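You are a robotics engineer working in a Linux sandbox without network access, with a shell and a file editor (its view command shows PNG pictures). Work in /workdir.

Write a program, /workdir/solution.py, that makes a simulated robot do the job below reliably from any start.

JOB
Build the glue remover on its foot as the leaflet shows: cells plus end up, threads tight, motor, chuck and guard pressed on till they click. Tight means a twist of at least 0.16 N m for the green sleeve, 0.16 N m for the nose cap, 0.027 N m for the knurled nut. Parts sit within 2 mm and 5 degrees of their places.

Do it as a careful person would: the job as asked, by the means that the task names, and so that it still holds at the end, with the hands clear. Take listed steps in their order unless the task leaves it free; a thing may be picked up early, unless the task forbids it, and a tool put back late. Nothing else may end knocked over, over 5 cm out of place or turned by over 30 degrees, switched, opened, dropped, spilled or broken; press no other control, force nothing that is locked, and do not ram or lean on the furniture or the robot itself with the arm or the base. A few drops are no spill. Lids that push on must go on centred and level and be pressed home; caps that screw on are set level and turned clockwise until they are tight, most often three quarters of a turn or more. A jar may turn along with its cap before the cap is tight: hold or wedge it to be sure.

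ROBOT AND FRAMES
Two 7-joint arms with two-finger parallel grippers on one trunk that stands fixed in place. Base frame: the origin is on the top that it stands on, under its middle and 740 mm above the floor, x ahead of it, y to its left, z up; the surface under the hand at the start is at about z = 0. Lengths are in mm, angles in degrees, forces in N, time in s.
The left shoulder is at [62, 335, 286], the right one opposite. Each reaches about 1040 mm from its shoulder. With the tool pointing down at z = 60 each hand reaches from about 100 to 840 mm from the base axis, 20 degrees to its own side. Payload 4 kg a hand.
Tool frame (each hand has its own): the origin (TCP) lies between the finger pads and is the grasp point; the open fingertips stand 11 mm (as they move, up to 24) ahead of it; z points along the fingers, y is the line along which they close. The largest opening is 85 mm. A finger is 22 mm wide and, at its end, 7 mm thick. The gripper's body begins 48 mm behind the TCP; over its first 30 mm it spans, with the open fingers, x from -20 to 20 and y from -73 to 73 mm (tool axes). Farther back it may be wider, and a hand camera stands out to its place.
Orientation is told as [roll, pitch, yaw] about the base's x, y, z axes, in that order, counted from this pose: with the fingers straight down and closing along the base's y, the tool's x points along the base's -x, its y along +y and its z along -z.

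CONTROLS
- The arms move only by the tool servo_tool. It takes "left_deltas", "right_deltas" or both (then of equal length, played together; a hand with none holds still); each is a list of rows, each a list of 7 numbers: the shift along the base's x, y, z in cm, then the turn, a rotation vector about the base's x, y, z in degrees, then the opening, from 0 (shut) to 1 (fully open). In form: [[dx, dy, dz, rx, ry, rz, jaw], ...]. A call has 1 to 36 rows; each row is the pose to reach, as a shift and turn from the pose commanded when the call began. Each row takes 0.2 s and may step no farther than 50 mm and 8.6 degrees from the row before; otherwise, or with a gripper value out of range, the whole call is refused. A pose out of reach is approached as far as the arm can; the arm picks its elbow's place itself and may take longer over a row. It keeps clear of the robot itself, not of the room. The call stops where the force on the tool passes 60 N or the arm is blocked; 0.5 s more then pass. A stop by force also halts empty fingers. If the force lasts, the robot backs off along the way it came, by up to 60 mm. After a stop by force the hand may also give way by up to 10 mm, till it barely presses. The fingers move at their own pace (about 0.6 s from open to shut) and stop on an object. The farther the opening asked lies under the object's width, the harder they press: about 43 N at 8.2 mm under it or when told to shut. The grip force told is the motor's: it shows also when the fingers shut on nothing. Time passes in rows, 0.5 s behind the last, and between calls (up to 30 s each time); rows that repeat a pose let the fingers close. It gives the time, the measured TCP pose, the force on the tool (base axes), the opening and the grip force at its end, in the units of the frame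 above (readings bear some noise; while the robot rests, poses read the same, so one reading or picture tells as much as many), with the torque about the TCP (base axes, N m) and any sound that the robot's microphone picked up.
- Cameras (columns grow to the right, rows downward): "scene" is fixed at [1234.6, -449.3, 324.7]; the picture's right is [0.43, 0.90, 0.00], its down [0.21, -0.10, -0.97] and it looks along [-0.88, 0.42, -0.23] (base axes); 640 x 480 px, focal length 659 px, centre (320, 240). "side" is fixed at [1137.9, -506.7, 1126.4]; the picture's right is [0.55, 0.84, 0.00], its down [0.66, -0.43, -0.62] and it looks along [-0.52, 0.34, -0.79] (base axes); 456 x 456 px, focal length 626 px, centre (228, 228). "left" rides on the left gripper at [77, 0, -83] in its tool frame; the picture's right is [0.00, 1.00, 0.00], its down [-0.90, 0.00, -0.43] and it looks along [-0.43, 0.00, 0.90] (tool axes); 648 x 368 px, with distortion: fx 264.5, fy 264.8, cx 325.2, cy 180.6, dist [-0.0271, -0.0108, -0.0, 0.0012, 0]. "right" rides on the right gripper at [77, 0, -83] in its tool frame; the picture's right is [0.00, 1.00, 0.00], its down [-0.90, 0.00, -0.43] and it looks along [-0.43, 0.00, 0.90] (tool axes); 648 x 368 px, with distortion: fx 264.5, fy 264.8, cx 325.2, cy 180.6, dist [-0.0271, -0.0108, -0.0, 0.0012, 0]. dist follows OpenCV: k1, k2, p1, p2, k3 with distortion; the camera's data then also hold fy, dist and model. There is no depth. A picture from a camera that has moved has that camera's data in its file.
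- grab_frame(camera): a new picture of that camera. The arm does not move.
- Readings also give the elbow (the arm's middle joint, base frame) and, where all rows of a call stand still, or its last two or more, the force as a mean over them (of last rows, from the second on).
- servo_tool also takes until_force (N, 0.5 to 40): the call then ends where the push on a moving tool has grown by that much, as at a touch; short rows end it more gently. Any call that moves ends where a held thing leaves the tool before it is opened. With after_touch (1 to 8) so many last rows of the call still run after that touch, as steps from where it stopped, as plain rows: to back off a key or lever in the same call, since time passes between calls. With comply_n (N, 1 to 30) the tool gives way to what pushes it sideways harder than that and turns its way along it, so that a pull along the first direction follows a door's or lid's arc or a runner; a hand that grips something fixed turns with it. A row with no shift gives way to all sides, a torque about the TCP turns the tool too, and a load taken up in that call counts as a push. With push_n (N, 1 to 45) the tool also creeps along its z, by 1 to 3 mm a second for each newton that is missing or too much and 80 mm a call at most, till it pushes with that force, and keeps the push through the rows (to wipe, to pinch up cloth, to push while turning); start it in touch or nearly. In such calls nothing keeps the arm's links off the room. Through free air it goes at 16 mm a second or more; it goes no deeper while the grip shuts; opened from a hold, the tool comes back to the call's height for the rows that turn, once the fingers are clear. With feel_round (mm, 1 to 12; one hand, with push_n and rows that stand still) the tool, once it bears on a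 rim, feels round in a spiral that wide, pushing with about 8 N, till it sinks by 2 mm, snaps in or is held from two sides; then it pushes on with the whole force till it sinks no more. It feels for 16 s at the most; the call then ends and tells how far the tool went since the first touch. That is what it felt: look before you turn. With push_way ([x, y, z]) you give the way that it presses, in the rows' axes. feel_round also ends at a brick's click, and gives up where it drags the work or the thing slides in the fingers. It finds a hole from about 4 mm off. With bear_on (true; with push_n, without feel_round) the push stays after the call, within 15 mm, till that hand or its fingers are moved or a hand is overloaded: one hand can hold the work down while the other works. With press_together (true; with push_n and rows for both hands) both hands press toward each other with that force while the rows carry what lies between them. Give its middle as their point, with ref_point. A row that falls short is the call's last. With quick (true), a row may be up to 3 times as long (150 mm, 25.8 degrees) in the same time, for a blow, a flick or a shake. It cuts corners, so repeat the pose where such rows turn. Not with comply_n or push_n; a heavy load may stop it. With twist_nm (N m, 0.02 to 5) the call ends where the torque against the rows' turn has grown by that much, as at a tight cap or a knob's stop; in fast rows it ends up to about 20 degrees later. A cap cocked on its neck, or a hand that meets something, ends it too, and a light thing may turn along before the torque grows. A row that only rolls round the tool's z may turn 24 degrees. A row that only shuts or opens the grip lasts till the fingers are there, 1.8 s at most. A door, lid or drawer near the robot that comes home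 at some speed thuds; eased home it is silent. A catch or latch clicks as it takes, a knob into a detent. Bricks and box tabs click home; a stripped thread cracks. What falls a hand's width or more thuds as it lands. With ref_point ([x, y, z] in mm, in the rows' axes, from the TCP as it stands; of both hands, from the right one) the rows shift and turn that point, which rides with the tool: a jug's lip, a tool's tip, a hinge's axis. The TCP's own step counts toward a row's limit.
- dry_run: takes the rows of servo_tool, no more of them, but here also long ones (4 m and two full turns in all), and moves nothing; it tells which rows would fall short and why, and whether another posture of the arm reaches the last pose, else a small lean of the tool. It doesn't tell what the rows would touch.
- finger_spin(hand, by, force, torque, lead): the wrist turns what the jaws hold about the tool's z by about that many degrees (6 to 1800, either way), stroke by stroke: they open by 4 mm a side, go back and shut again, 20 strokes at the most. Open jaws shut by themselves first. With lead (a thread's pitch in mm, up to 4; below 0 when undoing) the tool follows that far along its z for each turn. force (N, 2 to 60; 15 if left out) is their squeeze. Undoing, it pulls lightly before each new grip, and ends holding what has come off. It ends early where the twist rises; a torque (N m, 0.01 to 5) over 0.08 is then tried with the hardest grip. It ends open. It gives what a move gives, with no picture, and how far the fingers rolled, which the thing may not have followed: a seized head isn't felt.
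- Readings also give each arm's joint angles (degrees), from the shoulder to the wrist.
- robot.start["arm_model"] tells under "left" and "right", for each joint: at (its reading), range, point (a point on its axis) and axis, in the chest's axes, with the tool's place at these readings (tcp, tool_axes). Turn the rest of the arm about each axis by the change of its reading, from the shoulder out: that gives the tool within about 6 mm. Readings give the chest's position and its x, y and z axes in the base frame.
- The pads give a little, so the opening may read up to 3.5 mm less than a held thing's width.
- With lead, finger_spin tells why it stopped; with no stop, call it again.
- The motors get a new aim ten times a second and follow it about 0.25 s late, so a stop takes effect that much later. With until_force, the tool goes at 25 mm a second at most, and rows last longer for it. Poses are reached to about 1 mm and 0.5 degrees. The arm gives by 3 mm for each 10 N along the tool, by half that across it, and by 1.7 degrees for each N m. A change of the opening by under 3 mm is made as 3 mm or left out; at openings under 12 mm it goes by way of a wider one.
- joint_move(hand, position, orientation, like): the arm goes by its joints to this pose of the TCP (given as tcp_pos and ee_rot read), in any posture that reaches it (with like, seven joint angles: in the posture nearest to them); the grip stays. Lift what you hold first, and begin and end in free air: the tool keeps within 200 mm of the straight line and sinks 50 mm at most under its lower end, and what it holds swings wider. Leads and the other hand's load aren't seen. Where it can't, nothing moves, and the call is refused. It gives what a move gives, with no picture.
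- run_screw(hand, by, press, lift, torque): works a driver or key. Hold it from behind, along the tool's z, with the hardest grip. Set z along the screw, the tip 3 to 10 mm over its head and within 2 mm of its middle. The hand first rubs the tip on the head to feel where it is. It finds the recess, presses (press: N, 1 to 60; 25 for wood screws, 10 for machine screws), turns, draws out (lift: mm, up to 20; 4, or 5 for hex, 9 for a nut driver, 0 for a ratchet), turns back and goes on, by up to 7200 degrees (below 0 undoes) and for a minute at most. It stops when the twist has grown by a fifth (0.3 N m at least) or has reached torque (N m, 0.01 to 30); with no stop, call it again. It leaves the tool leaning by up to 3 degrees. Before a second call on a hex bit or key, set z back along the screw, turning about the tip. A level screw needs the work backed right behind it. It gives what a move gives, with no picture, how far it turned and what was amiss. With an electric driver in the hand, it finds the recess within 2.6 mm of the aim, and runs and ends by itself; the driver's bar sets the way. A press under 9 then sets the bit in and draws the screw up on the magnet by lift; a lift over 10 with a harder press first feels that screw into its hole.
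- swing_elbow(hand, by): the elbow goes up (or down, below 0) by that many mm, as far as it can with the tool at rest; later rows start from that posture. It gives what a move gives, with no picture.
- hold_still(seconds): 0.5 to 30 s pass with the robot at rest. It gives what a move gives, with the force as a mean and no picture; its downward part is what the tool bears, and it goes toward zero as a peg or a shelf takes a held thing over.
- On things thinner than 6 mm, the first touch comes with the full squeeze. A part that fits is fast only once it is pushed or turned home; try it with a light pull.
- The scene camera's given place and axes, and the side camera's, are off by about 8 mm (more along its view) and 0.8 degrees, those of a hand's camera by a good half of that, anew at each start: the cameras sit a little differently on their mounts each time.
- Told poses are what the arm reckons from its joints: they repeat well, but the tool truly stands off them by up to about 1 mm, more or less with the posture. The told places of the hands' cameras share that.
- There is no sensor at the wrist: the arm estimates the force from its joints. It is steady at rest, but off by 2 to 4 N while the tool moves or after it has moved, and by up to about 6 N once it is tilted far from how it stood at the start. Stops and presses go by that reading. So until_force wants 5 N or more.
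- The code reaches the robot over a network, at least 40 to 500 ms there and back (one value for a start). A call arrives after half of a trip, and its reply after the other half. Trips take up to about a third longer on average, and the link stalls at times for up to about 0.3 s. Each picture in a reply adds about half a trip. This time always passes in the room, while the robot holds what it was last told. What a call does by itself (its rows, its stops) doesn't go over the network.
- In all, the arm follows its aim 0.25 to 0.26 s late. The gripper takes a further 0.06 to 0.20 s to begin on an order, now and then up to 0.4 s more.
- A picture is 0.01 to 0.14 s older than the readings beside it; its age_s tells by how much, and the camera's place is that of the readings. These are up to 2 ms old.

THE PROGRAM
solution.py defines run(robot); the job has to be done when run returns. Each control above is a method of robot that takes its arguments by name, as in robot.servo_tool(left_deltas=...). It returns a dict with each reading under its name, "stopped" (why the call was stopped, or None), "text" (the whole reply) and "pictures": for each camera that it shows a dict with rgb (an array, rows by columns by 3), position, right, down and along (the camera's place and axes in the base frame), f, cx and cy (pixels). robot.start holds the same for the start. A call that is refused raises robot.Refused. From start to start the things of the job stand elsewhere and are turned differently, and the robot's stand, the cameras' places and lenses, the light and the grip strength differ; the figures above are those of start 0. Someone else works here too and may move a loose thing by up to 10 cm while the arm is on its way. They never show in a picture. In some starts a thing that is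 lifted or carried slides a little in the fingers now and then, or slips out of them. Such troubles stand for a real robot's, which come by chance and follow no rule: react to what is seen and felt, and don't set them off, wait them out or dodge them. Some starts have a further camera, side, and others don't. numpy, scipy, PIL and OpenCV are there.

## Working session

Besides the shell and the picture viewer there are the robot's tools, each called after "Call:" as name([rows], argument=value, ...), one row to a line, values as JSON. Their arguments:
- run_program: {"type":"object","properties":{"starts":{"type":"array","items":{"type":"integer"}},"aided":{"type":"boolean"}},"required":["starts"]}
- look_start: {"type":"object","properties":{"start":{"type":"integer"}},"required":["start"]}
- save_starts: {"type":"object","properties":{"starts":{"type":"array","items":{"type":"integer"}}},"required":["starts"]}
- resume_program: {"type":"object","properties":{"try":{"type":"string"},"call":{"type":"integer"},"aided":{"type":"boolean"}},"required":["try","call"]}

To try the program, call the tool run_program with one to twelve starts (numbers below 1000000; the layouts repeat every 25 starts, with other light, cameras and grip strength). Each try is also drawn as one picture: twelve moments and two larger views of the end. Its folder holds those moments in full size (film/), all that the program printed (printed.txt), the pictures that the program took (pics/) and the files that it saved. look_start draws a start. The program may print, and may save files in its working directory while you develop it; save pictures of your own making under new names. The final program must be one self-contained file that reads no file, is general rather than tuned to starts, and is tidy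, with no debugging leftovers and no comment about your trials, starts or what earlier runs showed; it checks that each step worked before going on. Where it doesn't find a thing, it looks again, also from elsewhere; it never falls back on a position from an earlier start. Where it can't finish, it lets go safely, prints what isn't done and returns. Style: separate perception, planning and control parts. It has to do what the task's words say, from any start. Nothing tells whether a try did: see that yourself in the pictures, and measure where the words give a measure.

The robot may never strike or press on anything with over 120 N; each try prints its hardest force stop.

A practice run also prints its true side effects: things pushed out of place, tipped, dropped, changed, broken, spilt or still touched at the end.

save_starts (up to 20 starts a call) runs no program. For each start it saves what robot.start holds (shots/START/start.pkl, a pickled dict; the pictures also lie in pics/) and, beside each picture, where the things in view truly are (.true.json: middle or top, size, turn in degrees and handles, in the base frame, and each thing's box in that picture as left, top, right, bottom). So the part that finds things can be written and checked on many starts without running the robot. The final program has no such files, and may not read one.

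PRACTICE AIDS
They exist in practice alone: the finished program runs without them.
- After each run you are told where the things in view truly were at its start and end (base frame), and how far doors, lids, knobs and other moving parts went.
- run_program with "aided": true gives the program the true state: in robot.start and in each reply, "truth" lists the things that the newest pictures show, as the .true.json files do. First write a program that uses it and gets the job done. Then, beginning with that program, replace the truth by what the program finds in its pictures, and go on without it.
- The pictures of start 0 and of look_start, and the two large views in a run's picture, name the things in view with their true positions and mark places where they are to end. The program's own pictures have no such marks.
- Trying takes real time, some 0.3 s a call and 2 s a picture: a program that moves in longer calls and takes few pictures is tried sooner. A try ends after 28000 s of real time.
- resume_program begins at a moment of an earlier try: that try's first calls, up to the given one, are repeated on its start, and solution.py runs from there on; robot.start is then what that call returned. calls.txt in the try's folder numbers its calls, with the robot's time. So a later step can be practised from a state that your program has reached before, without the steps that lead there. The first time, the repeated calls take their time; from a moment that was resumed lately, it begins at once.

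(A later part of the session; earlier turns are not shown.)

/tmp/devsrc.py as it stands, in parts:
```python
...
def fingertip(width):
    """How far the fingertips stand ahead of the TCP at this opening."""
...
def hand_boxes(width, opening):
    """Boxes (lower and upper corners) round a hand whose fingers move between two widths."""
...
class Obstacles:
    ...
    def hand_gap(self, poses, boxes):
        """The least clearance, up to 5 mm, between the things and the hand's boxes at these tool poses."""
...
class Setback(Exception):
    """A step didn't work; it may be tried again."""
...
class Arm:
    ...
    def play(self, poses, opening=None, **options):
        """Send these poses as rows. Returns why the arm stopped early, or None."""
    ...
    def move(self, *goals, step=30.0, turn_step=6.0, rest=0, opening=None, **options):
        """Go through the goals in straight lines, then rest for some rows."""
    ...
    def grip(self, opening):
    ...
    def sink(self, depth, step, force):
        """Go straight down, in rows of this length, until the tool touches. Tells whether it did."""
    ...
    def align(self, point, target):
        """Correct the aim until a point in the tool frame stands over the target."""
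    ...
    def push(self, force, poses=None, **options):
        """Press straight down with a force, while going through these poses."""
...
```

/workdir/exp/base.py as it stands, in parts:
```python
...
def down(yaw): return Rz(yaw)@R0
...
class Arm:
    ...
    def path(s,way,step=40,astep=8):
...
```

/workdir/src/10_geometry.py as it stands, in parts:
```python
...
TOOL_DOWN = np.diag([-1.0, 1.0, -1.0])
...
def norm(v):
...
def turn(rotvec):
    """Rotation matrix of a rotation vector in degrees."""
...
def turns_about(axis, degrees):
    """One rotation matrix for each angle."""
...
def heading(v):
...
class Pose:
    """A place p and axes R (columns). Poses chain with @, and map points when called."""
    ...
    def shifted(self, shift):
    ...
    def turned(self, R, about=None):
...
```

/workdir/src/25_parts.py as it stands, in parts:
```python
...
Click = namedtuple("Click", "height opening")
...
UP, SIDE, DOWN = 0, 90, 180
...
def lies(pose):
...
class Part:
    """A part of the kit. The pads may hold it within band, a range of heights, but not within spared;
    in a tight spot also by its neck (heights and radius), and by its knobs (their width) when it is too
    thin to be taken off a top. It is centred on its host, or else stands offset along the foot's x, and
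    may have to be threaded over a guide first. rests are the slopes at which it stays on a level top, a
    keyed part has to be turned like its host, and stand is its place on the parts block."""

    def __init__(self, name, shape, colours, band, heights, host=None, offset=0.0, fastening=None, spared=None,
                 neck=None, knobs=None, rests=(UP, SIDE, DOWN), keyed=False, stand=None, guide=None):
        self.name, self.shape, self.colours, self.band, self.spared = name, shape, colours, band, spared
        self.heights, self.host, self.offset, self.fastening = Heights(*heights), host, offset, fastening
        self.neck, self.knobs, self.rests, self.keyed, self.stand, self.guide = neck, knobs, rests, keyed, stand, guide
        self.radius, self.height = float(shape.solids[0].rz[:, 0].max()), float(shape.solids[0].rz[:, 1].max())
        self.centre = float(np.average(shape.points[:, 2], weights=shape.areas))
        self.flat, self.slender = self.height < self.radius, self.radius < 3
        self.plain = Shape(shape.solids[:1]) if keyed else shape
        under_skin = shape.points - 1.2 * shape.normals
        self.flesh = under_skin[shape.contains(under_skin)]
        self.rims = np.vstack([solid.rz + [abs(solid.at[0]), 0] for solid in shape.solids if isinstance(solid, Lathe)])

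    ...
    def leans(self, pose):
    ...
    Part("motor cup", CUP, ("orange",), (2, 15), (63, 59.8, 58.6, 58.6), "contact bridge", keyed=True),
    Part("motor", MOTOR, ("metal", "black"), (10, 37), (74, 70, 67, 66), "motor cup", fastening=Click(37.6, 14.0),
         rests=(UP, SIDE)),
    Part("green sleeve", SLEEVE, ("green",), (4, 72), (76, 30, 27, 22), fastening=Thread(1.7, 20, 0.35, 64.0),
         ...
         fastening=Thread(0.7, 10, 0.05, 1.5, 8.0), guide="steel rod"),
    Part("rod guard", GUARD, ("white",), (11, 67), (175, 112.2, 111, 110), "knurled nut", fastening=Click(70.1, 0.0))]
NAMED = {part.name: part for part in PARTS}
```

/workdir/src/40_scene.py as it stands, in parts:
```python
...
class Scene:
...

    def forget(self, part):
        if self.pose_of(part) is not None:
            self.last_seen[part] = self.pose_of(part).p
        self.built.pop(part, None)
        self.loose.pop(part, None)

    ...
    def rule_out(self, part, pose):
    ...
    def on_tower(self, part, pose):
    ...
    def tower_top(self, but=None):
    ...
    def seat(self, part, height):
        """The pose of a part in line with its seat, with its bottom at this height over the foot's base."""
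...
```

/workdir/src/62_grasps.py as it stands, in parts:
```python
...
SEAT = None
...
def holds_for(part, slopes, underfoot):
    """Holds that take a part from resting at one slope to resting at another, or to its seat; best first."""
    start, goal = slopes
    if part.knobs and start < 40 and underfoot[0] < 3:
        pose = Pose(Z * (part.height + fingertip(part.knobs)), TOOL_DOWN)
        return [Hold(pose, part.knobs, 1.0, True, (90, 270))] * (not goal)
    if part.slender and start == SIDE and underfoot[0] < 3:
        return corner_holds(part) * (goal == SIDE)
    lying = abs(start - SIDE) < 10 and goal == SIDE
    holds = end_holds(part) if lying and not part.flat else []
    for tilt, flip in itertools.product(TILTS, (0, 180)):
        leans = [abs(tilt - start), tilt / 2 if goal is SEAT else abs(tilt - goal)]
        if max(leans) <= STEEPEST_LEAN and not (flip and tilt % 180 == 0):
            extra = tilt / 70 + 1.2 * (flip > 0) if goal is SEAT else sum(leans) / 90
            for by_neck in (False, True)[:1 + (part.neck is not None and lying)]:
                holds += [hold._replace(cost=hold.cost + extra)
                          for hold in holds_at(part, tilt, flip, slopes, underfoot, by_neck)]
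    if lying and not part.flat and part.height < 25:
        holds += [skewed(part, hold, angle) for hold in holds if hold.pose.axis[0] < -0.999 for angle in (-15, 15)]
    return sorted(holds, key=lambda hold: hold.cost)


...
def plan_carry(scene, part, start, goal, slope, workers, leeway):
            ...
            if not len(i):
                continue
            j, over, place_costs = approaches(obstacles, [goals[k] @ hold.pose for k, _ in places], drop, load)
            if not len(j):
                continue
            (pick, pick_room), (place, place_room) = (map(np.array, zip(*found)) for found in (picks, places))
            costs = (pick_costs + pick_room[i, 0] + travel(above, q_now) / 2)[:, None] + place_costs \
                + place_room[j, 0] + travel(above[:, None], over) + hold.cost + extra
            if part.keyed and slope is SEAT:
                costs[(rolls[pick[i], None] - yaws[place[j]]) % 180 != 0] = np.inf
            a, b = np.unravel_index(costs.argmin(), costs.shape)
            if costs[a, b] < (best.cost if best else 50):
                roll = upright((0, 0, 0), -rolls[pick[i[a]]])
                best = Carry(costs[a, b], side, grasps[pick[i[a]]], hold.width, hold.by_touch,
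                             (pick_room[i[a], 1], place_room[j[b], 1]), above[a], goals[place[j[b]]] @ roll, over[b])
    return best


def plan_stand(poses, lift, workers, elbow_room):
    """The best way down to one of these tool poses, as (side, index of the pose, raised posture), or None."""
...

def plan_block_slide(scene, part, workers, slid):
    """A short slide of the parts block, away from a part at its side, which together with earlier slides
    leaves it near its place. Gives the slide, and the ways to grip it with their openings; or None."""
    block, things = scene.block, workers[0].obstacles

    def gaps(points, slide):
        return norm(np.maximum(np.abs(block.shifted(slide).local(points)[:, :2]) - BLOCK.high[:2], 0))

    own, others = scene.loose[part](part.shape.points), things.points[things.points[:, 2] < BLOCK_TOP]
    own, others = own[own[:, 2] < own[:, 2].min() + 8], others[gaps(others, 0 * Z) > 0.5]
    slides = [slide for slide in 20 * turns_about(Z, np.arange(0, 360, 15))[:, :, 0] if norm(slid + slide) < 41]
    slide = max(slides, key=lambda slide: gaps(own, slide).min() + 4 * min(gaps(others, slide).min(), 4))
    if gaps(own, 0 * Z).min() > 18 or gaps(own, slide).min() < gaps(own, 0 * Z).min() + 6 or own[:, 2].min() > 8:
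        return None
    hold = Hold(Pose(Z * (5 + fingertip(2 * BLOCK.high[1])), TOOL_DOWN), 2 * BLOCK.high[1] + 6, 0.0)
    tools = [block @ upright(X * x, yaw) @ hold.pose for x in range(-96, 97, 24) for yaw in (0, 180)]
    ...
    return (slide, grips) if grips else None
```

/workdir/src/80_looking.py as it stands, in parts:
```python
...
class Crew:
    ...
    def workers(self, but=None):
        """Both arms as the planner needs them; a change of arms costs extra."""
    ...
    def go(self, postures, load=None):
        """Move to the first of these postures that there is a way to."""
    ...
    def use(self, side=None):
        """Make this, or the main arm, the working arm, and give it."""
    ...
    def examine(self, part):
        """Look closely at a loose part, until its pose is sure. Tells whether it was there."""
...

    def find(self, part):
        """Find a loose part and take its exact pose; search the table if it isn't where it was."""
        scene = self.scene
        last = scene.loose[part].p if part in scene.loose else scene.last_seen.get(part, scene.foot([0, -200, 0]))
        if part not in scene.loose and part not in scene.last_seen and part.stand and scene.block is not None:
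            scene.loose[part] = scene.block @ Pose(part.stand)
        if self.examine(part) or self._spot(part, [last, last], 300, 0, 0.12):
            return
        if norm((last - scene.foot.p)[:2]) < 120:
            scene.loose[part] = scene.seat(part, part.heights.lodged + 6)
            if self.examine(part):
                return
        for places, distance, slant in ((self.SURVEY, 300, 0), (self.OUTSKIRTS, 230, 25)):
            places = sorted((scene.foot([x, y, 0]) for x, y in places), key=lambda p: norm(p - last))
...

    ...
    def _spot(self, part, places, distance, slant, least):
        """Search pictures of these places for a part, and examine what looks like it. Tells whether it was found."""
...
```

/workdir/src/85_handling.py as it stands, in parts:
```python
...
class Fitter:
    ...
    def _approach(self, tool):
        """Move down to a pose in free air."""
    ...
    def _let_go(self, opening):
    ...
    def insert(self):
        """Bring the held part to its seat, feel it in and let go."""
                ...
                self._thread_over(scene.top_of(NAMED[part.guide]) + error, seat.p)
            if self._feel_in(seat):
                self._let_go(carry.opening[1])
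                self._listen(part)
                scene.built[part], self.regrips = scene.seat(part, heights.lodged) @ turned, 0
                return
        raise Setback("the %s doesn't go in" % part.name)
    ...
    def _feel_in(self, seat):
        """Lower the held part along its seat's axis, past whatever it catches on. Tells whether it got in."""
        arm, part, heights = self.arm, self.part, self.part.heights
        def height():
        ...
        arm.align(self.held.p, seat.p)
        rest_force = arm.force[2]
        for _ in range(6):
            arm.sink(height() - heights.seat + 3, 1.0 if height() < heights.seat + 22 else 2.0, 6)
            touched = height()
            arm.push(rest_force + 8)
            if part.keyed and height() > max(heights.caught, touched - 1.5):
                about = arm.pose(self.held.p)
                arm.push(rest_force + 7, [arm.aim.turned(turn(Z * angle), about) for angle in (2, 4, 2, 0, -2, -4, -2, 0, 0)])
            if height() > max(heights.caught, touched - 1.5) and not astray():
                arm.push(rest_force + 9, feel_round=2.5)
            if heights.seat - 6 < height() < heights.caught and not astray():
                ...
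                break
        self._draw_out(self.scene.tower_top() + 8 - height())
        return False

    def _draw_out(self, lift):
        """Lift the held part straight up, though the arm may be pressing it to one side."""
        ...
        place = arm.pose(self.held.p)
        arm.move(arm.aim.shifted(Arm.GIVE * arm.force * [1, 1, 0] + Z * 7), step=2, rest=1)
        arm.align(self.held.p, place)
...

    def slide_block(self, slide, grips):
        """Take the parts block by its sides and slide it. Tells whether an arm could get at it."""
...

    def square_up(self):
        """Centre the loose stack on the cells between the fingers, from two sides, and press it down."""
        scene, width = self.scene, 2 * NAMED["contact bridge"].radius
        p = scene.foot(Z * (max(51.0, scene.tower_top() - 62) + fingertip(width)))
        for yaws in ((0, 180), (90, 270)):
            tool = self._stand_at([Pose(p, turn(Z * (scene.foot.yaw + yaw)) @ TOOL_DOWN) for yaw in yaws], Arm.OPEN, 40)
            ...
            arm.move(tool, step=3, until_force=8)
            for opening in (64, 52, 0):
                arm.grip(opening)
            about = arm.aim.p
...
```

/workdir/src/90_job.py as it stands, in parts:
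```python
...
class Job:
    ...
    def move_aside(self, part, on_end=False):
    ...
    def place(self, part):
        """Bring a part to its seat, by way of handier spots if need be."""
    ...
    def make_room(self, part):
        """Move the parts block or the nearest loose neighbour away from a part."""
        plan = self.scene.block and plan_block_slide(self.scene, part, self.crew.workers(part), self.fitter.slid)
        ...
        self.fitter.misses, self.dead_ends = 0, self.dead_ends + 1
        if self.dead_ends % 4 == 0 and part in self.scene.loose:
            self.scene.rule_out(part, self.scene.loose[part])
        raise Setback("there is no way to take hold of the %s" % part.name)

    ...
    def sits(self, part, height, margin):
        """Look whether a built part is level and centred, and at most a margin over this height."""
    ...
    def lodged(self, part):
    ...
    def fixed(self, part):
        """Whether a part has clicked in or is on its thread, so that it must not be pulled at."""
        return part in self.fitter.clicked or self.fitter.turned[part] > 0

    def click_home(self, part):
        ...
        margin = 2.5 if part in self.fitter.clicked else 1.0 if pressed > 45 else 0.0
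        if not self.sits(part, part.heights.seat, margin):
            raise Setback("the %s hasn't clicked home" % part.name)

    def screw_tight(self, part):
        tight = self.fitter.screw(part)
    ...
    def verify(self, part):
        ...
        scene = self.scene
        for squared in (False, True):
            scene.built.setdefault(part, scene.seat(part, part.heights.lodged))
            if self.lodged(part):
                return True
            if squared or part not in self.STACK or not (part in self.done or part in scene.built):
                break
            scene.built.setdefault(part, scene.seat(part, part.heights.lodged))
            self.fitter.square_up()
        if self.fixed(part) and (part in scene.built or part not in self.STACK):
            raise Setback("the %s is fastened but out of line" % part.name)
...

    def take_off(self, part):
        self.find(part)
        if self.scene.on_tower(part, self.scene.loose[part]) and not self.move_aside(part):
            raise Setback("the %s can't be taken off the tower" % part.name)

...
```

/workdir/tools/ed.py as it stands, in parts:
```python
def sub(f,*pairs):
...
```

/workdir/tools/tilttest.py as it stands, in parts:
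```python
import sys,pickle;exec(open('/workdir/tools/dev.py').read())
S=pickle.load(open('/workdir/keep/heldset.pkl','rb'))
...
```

```bash
cd /workdir && cat > /tmp/e1.py <<'EOF'
import sys;sys.path.insert(0,'/workdir/tools')
from ed import sub
sub('src/25_parts.py',
'''    keyed part has to be turned like its host, and stand is its place on the parts block."""
''','''    keyed part has to be turned like its host, and stand is its place on the parts block. A top-heavy part
    can tip the loose stack off the cells. Under the height trapped, a part hooks others if it is drawn up."""
''',
'''neck=None, knobs=None, rests=(UP, SIDE, DOWN), keyed=False, stand=None, guide=None):''',
'''neck=None, knobs=None, rests=(UP, SIDE, DOWN), keyed=False, stand=None, guide=None,
                 top_heavy=False, trapped=-np.inf):''',
'''        self.radius, self.height = float(''','''        self.top_heavy, self.trapped = top_heavy, trapped
        self.radius, self.height = float(''',
'''fastening=Click(37.6, 14.0),
         rests=(UP, SIDE)),''','''fastening=Click(37.6, 14.0),
         rests=(UP, SIDE), top_heavy=True),''',
'''"knurled nut", fastening=Click(70.1, 0.0))]''','''"knurled nut", fastening=Click(70.1, 0.0),
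         trapped=121.0)]''')

sub('src/62_grasps.py',
'''            extra = tilt / 70 + 1.2 * (flip > 0) if goal is SEAT else sum(leans) / 90
''','''            end_on = 30 < tilt < 50 and not flip and not part.slender and part.height > 30
            extra = tilt / 70 + 1.2 * (flip > 0) + 0.6 * end_on if goal is SEAT else sum(leans) / 90
''',
'''    """Holds that take a part from resting at one slope to resting at another, or to its seat; best first."""''',
'''    """Holds that take a part from resting at one slope to resting at another, or to its seat; best first.
    It costs extra if the camera sees a long part end on, as it can't tell then how the part leans."""''',
'''            if part.keyed and slope is SEAT:
''','''            if part.top_heavy and slope is SEAT:
                # The stack tips across the line of the cells, so that is where the pads have to stand.
                costs += 1.5 * np.array([(goals[k] @ hold.pose).R[:, 1] @ scene.foot.R[:, 0] for k in place[j]]) ** 2
            if part.keyed and slope is SEAT:
''',
'''def plan_block_slide(''','''def plan_drag(scene, part, workers):
    """A short stroke that drags a low part into the clear under the shut fingertips. Gives the stroke
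    and the tool poses that it may start from; or None."""
    pose, things = scene.loose[part], workers[0].obstacles
    own = pose(part.shape.points)
    if np.ptp(own[:, 2]) > 30 or scene.on_tower(part, pose):
        return None
    standing = cKDTree(things.points[things.points[:, 2] > own[:, 2].min() + 1.5])
    strokes = 24 * turns_about(Z, np.arange(0, 360, 30))[:, :, 0]
    rooms = np.array([[standing.query(own + share * stroke)[0].min() for share in np.linspace(0, 1, 5)] for stroke in strokes])
    useful = (rooms.min(1) > np.minimum(rooms[:, 0], 2) - 0.5) & (rooms[:, -1] > rooms[:, 0] + 4)
    spots = [0.0] + [-0.3, 0.3] * (lies(pose) and part.height > 30)
    for lean, spot, k in itertools.product((0, 15, 30), spots, [k for k in np.argsort(-rooms.sum(1)) if useful[k]][:5]):
        # A part that rolls moves half as far as the fingertips, which therefore start a little behind it.
        start = np.r_[pose(Z * (part.centre + spot * part.height))[:2], own[:, 2].max()] - strokes[k] / 5
        tools = []
        for yaw, roll in itertools.product(range(0, 360, 30), (0, 180)[:1 + (lean > 0)]):
            R = turn(Z * (heading(strokes[k]) + yaw)) @ turn(Y * lean) @ TOOL_DOWN @ turn(Z * roll)
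            tool = Pose(start - R @ [-9 * np.sign(R[2, 0].round(3)), 0, fingertip(0)], R)
            way = [tool.shifted(shift) for shift in (0 * Z, strokes[k] / 2, strokes[k], 20 * Z, 45 * Z)]
            if things.hand_gap(way, hand_boxes(0, 0)) > 1.0:
                tools.append(tool)
        if tools and plan_stand(tools, 60, workers, 40):
            return strokes[k], tools
    return None


def plan_block_slide(''')

sub('src/85_handling.py',
'''            if self._feel_in(seat):
                self._let_go(''','''            if self._feel_in(seat):
                if part.top_heavy:
                    # The stack rocks as it is let go; it settles between the pads before they open wide.
                    arm.play([arm.aim] * 6, carry.width + 2.5)
                self._let_go(''',
'''past whatever it catches on. Tells whether it got in."""''','''past whatever it catches on. Tells whether it is
        in, or so far down that it has to stay there."""''',
'''        self._draw_out(self.scene.tower_top() + 8 - height())
''','''        if height() < part.trapped:
            return True
        self._draw_out(self.scene.tower_top() + 8 - height(), rest_force)
''',
'''        rest_force = arm.force[2]
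        for _ in range(6):
            arm.sink(height() - heights.seat + 3''','''        rest_force = arm.force
        for _ in range(6):
            arm.sink(height() - heights.seat + 3''',
'''            arm.push(rest_force + 8)
''','''            arm.push(rest_force[2] + 8)
''',
'''arm.push(rest_force + 7, [arm.aim.turned(turn(Z * angle), about) for angle in (2, 4, 2, 0, -2, -4, -2, 0, 0)])''',
'''arm.push(rest_force[2] + 7, [arm.aim.turned(turn(Z * angle), about) for angle in (2, 4, 2, 0, -2, -4, -2, 0, 0)])''',
'''arm.push(rest_force + 9, feel_round=2.5)''','''arm.push(rest_force[2] + 9, feel_round=2.5)''',
'''    def _draw_out(self, lift):''','''    def _draw_out(self, lift, rest_force):''',
'''Arm.GIVE * arm.force * [1, 1, 0]''','''Arm.GIVE * (arm.force - rest_force) * [1, 1, 0]''',
'''    def slide_block(self, slide, grips):''','''    def drag(self, part, stroke, tools):
        """Press the shut fingertips lightly on a loose part and draw it along."""
        side, index, posture = plan_stand(tools, 60, self.crew.workers(part), 40)
        arm = self.crew.use(side)
        self.crew.go([posture])
        arm.grip(0)
        self._approach(tools[index].shifted(Z * 6))
        arm.align(np.zeros(3), tools[index].p)
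        if arm.sink(14, 1.0, 5):
            arm.move(arm.aim.shifted(-Z * 1.5), step=1)
            arm.move(arm.aim.shifted(stroke), step=2, until_force=14)
            self.scene.loose[part] = self.scene.loose[part].shifted(0.75 * (arm.pose.p - tools[index].p) * [1, 1, 0])
        arm.move(arm.aim.shifted(Z * 40), step=5)

    def slide_block(self, slide, grips):''',
'''    def square_up(self):
        """Centre the loose stack on the cells between the fingers, from two sides, and press it down."""
        scene, width = self.scene, 2 * NAMED["contact bridge"].radius
        p = scene.foot(Z * (max(51.0, scene.tower_top() - 62) + fingertip(width)))
''','''    def square_up(self, lowest):
        """Centre a loose part on the tower, with all that is on it, between the fingers from two sides, and press it down."""
        scene, width = self.scene, 2 * lowest.radius
        p = scene.foot(Z * (max(lowest.heights.seat + 2, scene.tower_top() - 62) + fingertip(width)))
''',
'''            for opening in (64, 52, 0):
''','''            for opening in (width + 24, width + 12, 0):
''')

sub('src/80_looking.py',
'''    def find(self, part):
        """Find a loose part and take its exact pose; search the table if it isn't where it was."""
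        scene = self.scene
        last = scene.loose[part].p if part in scene.loose else scene.last_seen.get(part, scene.foot([0, -200, 0]))
        if part not in scene.loose and part not in scene.last_seen and part.stand and scene.block is not None:
            scene.loose[part] = scene.block @ Pose(part.stand)
        if self.examine(part) or self._spot(part, [last, last], 300, 0, 0.12):
            return
        if norm((last - scene.foot.p)[:2]) < 120:
            scene.loose[part] = scene.seat(part, part.heights.lodged + 6)
            if self.examine(part):
                return
''','''    def find_near(self, part):
        """Look for a loose part round where it was last, and on the tower if that is close. Tells whether it was found."""
        scene, last = self.scene, self.scene.last_place(part)
        if part not in scene.loose and part not in scene.last_seen and part.stand and scene.block is not None:
            scene.loose[part] = scene.block @ Pose(part.stand)
        if self.examine(part) or self._spot(part, [last, last], 300, 0, 0.12):
            return True
        if norm((last - scene.foot.p)[:2]) > 120:
            return False
        scene.loose[part] = scene.seat(part, part.heights.lodged + 6)
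        return self.examine(part)

    def find(self, part):
        """Find a loose part and take its exact pose; search the table if it isn't where it was."""
        scene, last = self.scene, self.scene.last_place(part)
        if self.find_near(part):
            return
''')
sub('src/40_scene.py',
'''    def forget(self, part):''','''    def last_place(self, part):
        """Where a search for a loose part begins."""
        return self.loose[part].p if part in self.loose else self.last_seen.get(part, self.foot([0, -200, 0]))

    def forget(self, part):''')

sub('src/90_job.py',
'''        """Move the parts block or the nearest loose neighbour away from a part."""''',
'''        """Move the parts block or the nearest loose neighbour away from a part, or else drag the part clear."""''',
'''        if self.dead_ends % 4 == 0 and part in self.scene.loose:
            self.scene.rule_out(part, self.scene.loose[part])
''','''        if part in self.scene.loose:
            if self.dead_ends % 5 == 0:
                self.scene.rule_out(part, self.scene.loose[part])
            elif plan := plan_drag(self.scene, part, self.crew.workers(part)):
                return self.fitter.drag(part, *plan)
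''',
'''        """Whether a part has clicked in or is on its thread, so that it must not be pulled at."""
        return part in self.fitter.clicked or self.fitter.turned[part] > 0
''','''        """Whether a part has clicked in, is on its thread or is trapped, so that it must not be pulled at."""
        return part in self.fitter.clicked or self.fitter.turned[part] > 0 \\
            or part in self.scene.built and self.scene.built[part].p[2] < part.trapped
''',
'''        if not self.sits(part, part.heights.seat, margin):
            raise Setback("the %s hasn't''','''        if not self.sits(part, part.heights.seat, margin):
            if part in self.scene.built and part not in self.fitter.clicked:
                self.square_up(part)
            raise Setback("the %s hasn't''',
'''        for squared in (False, True):
            scene.built.setdefault(part, scene.seat(part, part.heights.lodged))
            if self.lodged(part):
                return True
            if squared or part not in self.STACK or not (part in self.done or part in scene.built):
                break
            scene.built.setdefault(part, scene.seat(part, part.heights.lodged))
            self.fitter.square_up()
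''','''        scene.built.setdefault(part, scene.seat(part, part.heights.lodged))
        if self.lodged(part):
            return True
        if part not in scene.built and part in self.done and self.lies_on_tower(part):
            scene.built[part] = scene.loose.pop(part)
        if part in scene.built and self.square_up(part) and self.lodged(part):
            return True
''',
'''    def take_off(self, part):
        self.find(part)
        if self.scene.on_tower(part, self.scene.loose[part]) and not self.move_aside(part):
''','''    def square_up(self, part):
        """Centre the loose stack that a part tops, or a trapped part. Tells whether it is such a part."""
        lowest = self.STACK[0] if part in self.STACK else part if self.scene.built[part].p[2] < part.trapped else None
        if lowest is not None:
            self.fitter.square_up(lowest)
        return lowest is not None

    def lies_on_tower(self, part):
        return self.crew.find_near(part) and self.scene.on_tower(part, self.scene.loose[part])

    def take_off(self, part):
        if self.lies_on_tower(part) and not self.move_aside(part):
''')
EOF
python3 /tmp/e1.py && tools/b.sh && python3 tools/names.py; sed -n '/def verify/,/def stand_clear/p' src/90_job.py; cat tools/p1.py; grep -n "def heading" -A4 src/10_geometry.py;  grep -n "def turns_about" -A6 src/10_geometry.py
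```

```text
3091 lines
undefined RESUMES run 3076
undefined experiment lambda 3086
    def verify(self, part):
        """Whether the topmost part sits right, or can be made to. If not, it is taken off the tower."""
        scene = self.scene
        scene.built.setdefault(part, scene.seat(part, part.heights.lodged))
        if self.lodged(part):
            return True
        if part not in scene.built and part in self.done and self.lies_on_tower(part):
            scene.built[part] = scene.loose.pop(part)
        if part in scene.built and self.square_up(part) and self.lodged(part):
            return True
        if self.fixed(part) and (part in scene.built or part not in self.STACK):
            raise Setback("the %s is fastened but out of line" % part.name)
        self.fitter.clicked.discard(part)
        if part in self.done:
            self.done.remove(part)
        if part in scene.built:
            scene.loose[part] = scene.built.pop(part)
        self.take_off(part)
        return False

    def square_up(self, part):
        """Centre the loose stack that a part tops, or a trapped part. Tells whether it is such a part."""
        lowest = self.STACK[0] if part in self.STACK else part if self.scene.built[part].p[2] < part.trapped else None
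        if lowest is not None:
            self.fitter.square_up(lowest)
        return lowest is not None

    def lies_on_tower(self, part):
        return self.crew.find_near(part) and self.scene.on_tower(part, self.scene.loose[part])

    def take_off(self, part):
        if self.lies_on_tower(part) and not self.move_aside(part):
            raise Setback("the %s can't be taken off the tower" % part.name)

    def stand_clear(self):
exec(open('tools/dev.py').read())
from lay import things
import json
FEET=json.load(open('tools/feet.json'))
def true_scene(i):
    T=things(i);L=[t for t in T if t['name']=='leaflet'][0];f=FEET[str(i%25)]
    S=scene_of(upright([f[0]+2,f[1]-3,.3],f[2]),upright([*L['centre'][:2],0],L['yaw']));S.ruled_out=[]
    for t in T:
        if t['name']=='parts block': S.block=tpose(t)[1].shifted(Z*.3)
        elif t['name']!='leaflet':
            p=NM[t['name']];p=PARTS[0] if p is PARTS[1] and PARTS[0] not in S.loose else p;S.loose[p]=tpose(t)[1].shifted(Z*.3)
    return S
def workers_of(S,s,but,main=None):
    ch=[Chain(s,h) for h in('left','right')];pk=[parking_posture(c,S.walls()) for c in ch]
    pts=np.vstack([po(sh.bounds) for sh,po in S.things(but)])
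    n,o=S.walls()[0];m=max((0,1),key=lambda k:min(o-n@ch[k].shoulder,400)-abs(norm((S.foot.p-ch[k].shoulder)[:2])-470))
    return [Worker('LR'[k],Obstacles(ch[k],S.walls(),balls_of(ch[1-k],pk[1-k]),pts),pk[k],2.0*(k!=m)) for k in(m,1-m)]
if __name__=='__main__':
  for i in eval(sys.argv[1]):
    S=true_scene(i);s=start_of(i);out='%2d'%i;t0=time.time()
    for p in PARTS[5:]:
        if p in S.loose and not p.stand and norm((S.loose[p](p.shape.middle)-S.foot.p)[:2])<92:
            c=next(set_downs(S,p,workers_of(S,s,p),.6),None);out+=' [%s %s]'%(p.name.split()[-1][:3],c and '%s%.1f'%(c.side,c.cost))
            if c: S.loose[p]=c.goal
    for p in PARTS:
        if p in S.loose:
            out+=' %s '%p.name.split()[-1][:3]
            for k in range(3):
                W=workers_of(S,s,p);c,fin=plan_toward_seat(S,p,W,.6,k==0 and not p.stand)
                out+=('%s%.0f%s%s:%.1f'%(c.side,angle_between(-c.grasp.axis,Z),'f'*int(c.grasp.R[2,0]<-.01),'e'*int(abs(c.width-2*p.radius)>.1),c.cost) if c else '---')
                if fin or not c: break
                S.loose[p]=c.goal;out+='>'
        S.forget(p);S.built[p]=S.seat(p,p.heights.seat)
    print(out,round(time.time()-t0),flush=True)
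40:def heading(v):
41-    return float(np.degrees(np.arctan2(v[1], v[0])))
42-
43-
44-def wrap(angle, period=360.0):
23:def turns_about(axis, degrees):
24-    """One rotation matrix for each angle."""
25-    K = np.cross(np.eye(3), axis)
26-    angle = np.radians(degrees)[:, None, None]
27-    return np.eye(3) + np.sin(angle) * K + (1 - np.cos(angle)) * (K @ K)
28-
29-
```

```bash
cd /workdir && ls && wc -l src/*.py
```

```text
exp
keep
pics
runs
shots
solution.py
src
start0
tools
v
    11 src/00_head.py
   106 src/10_geometry.py
   189 src/20_shapes.py
   160 src/25_parts.py
   347 src/30_vision.py
   267 src/35_search.py
   273 src/40_scene.py
   207 src/50_kinematics.py
    39 src/60_planning.py
   329 src/62_grasps.py
   143 src/70_control.py
   284 src/80_looking.py
   343 src/85_handling.py
   242 src/90_job.py
  2940 total
```

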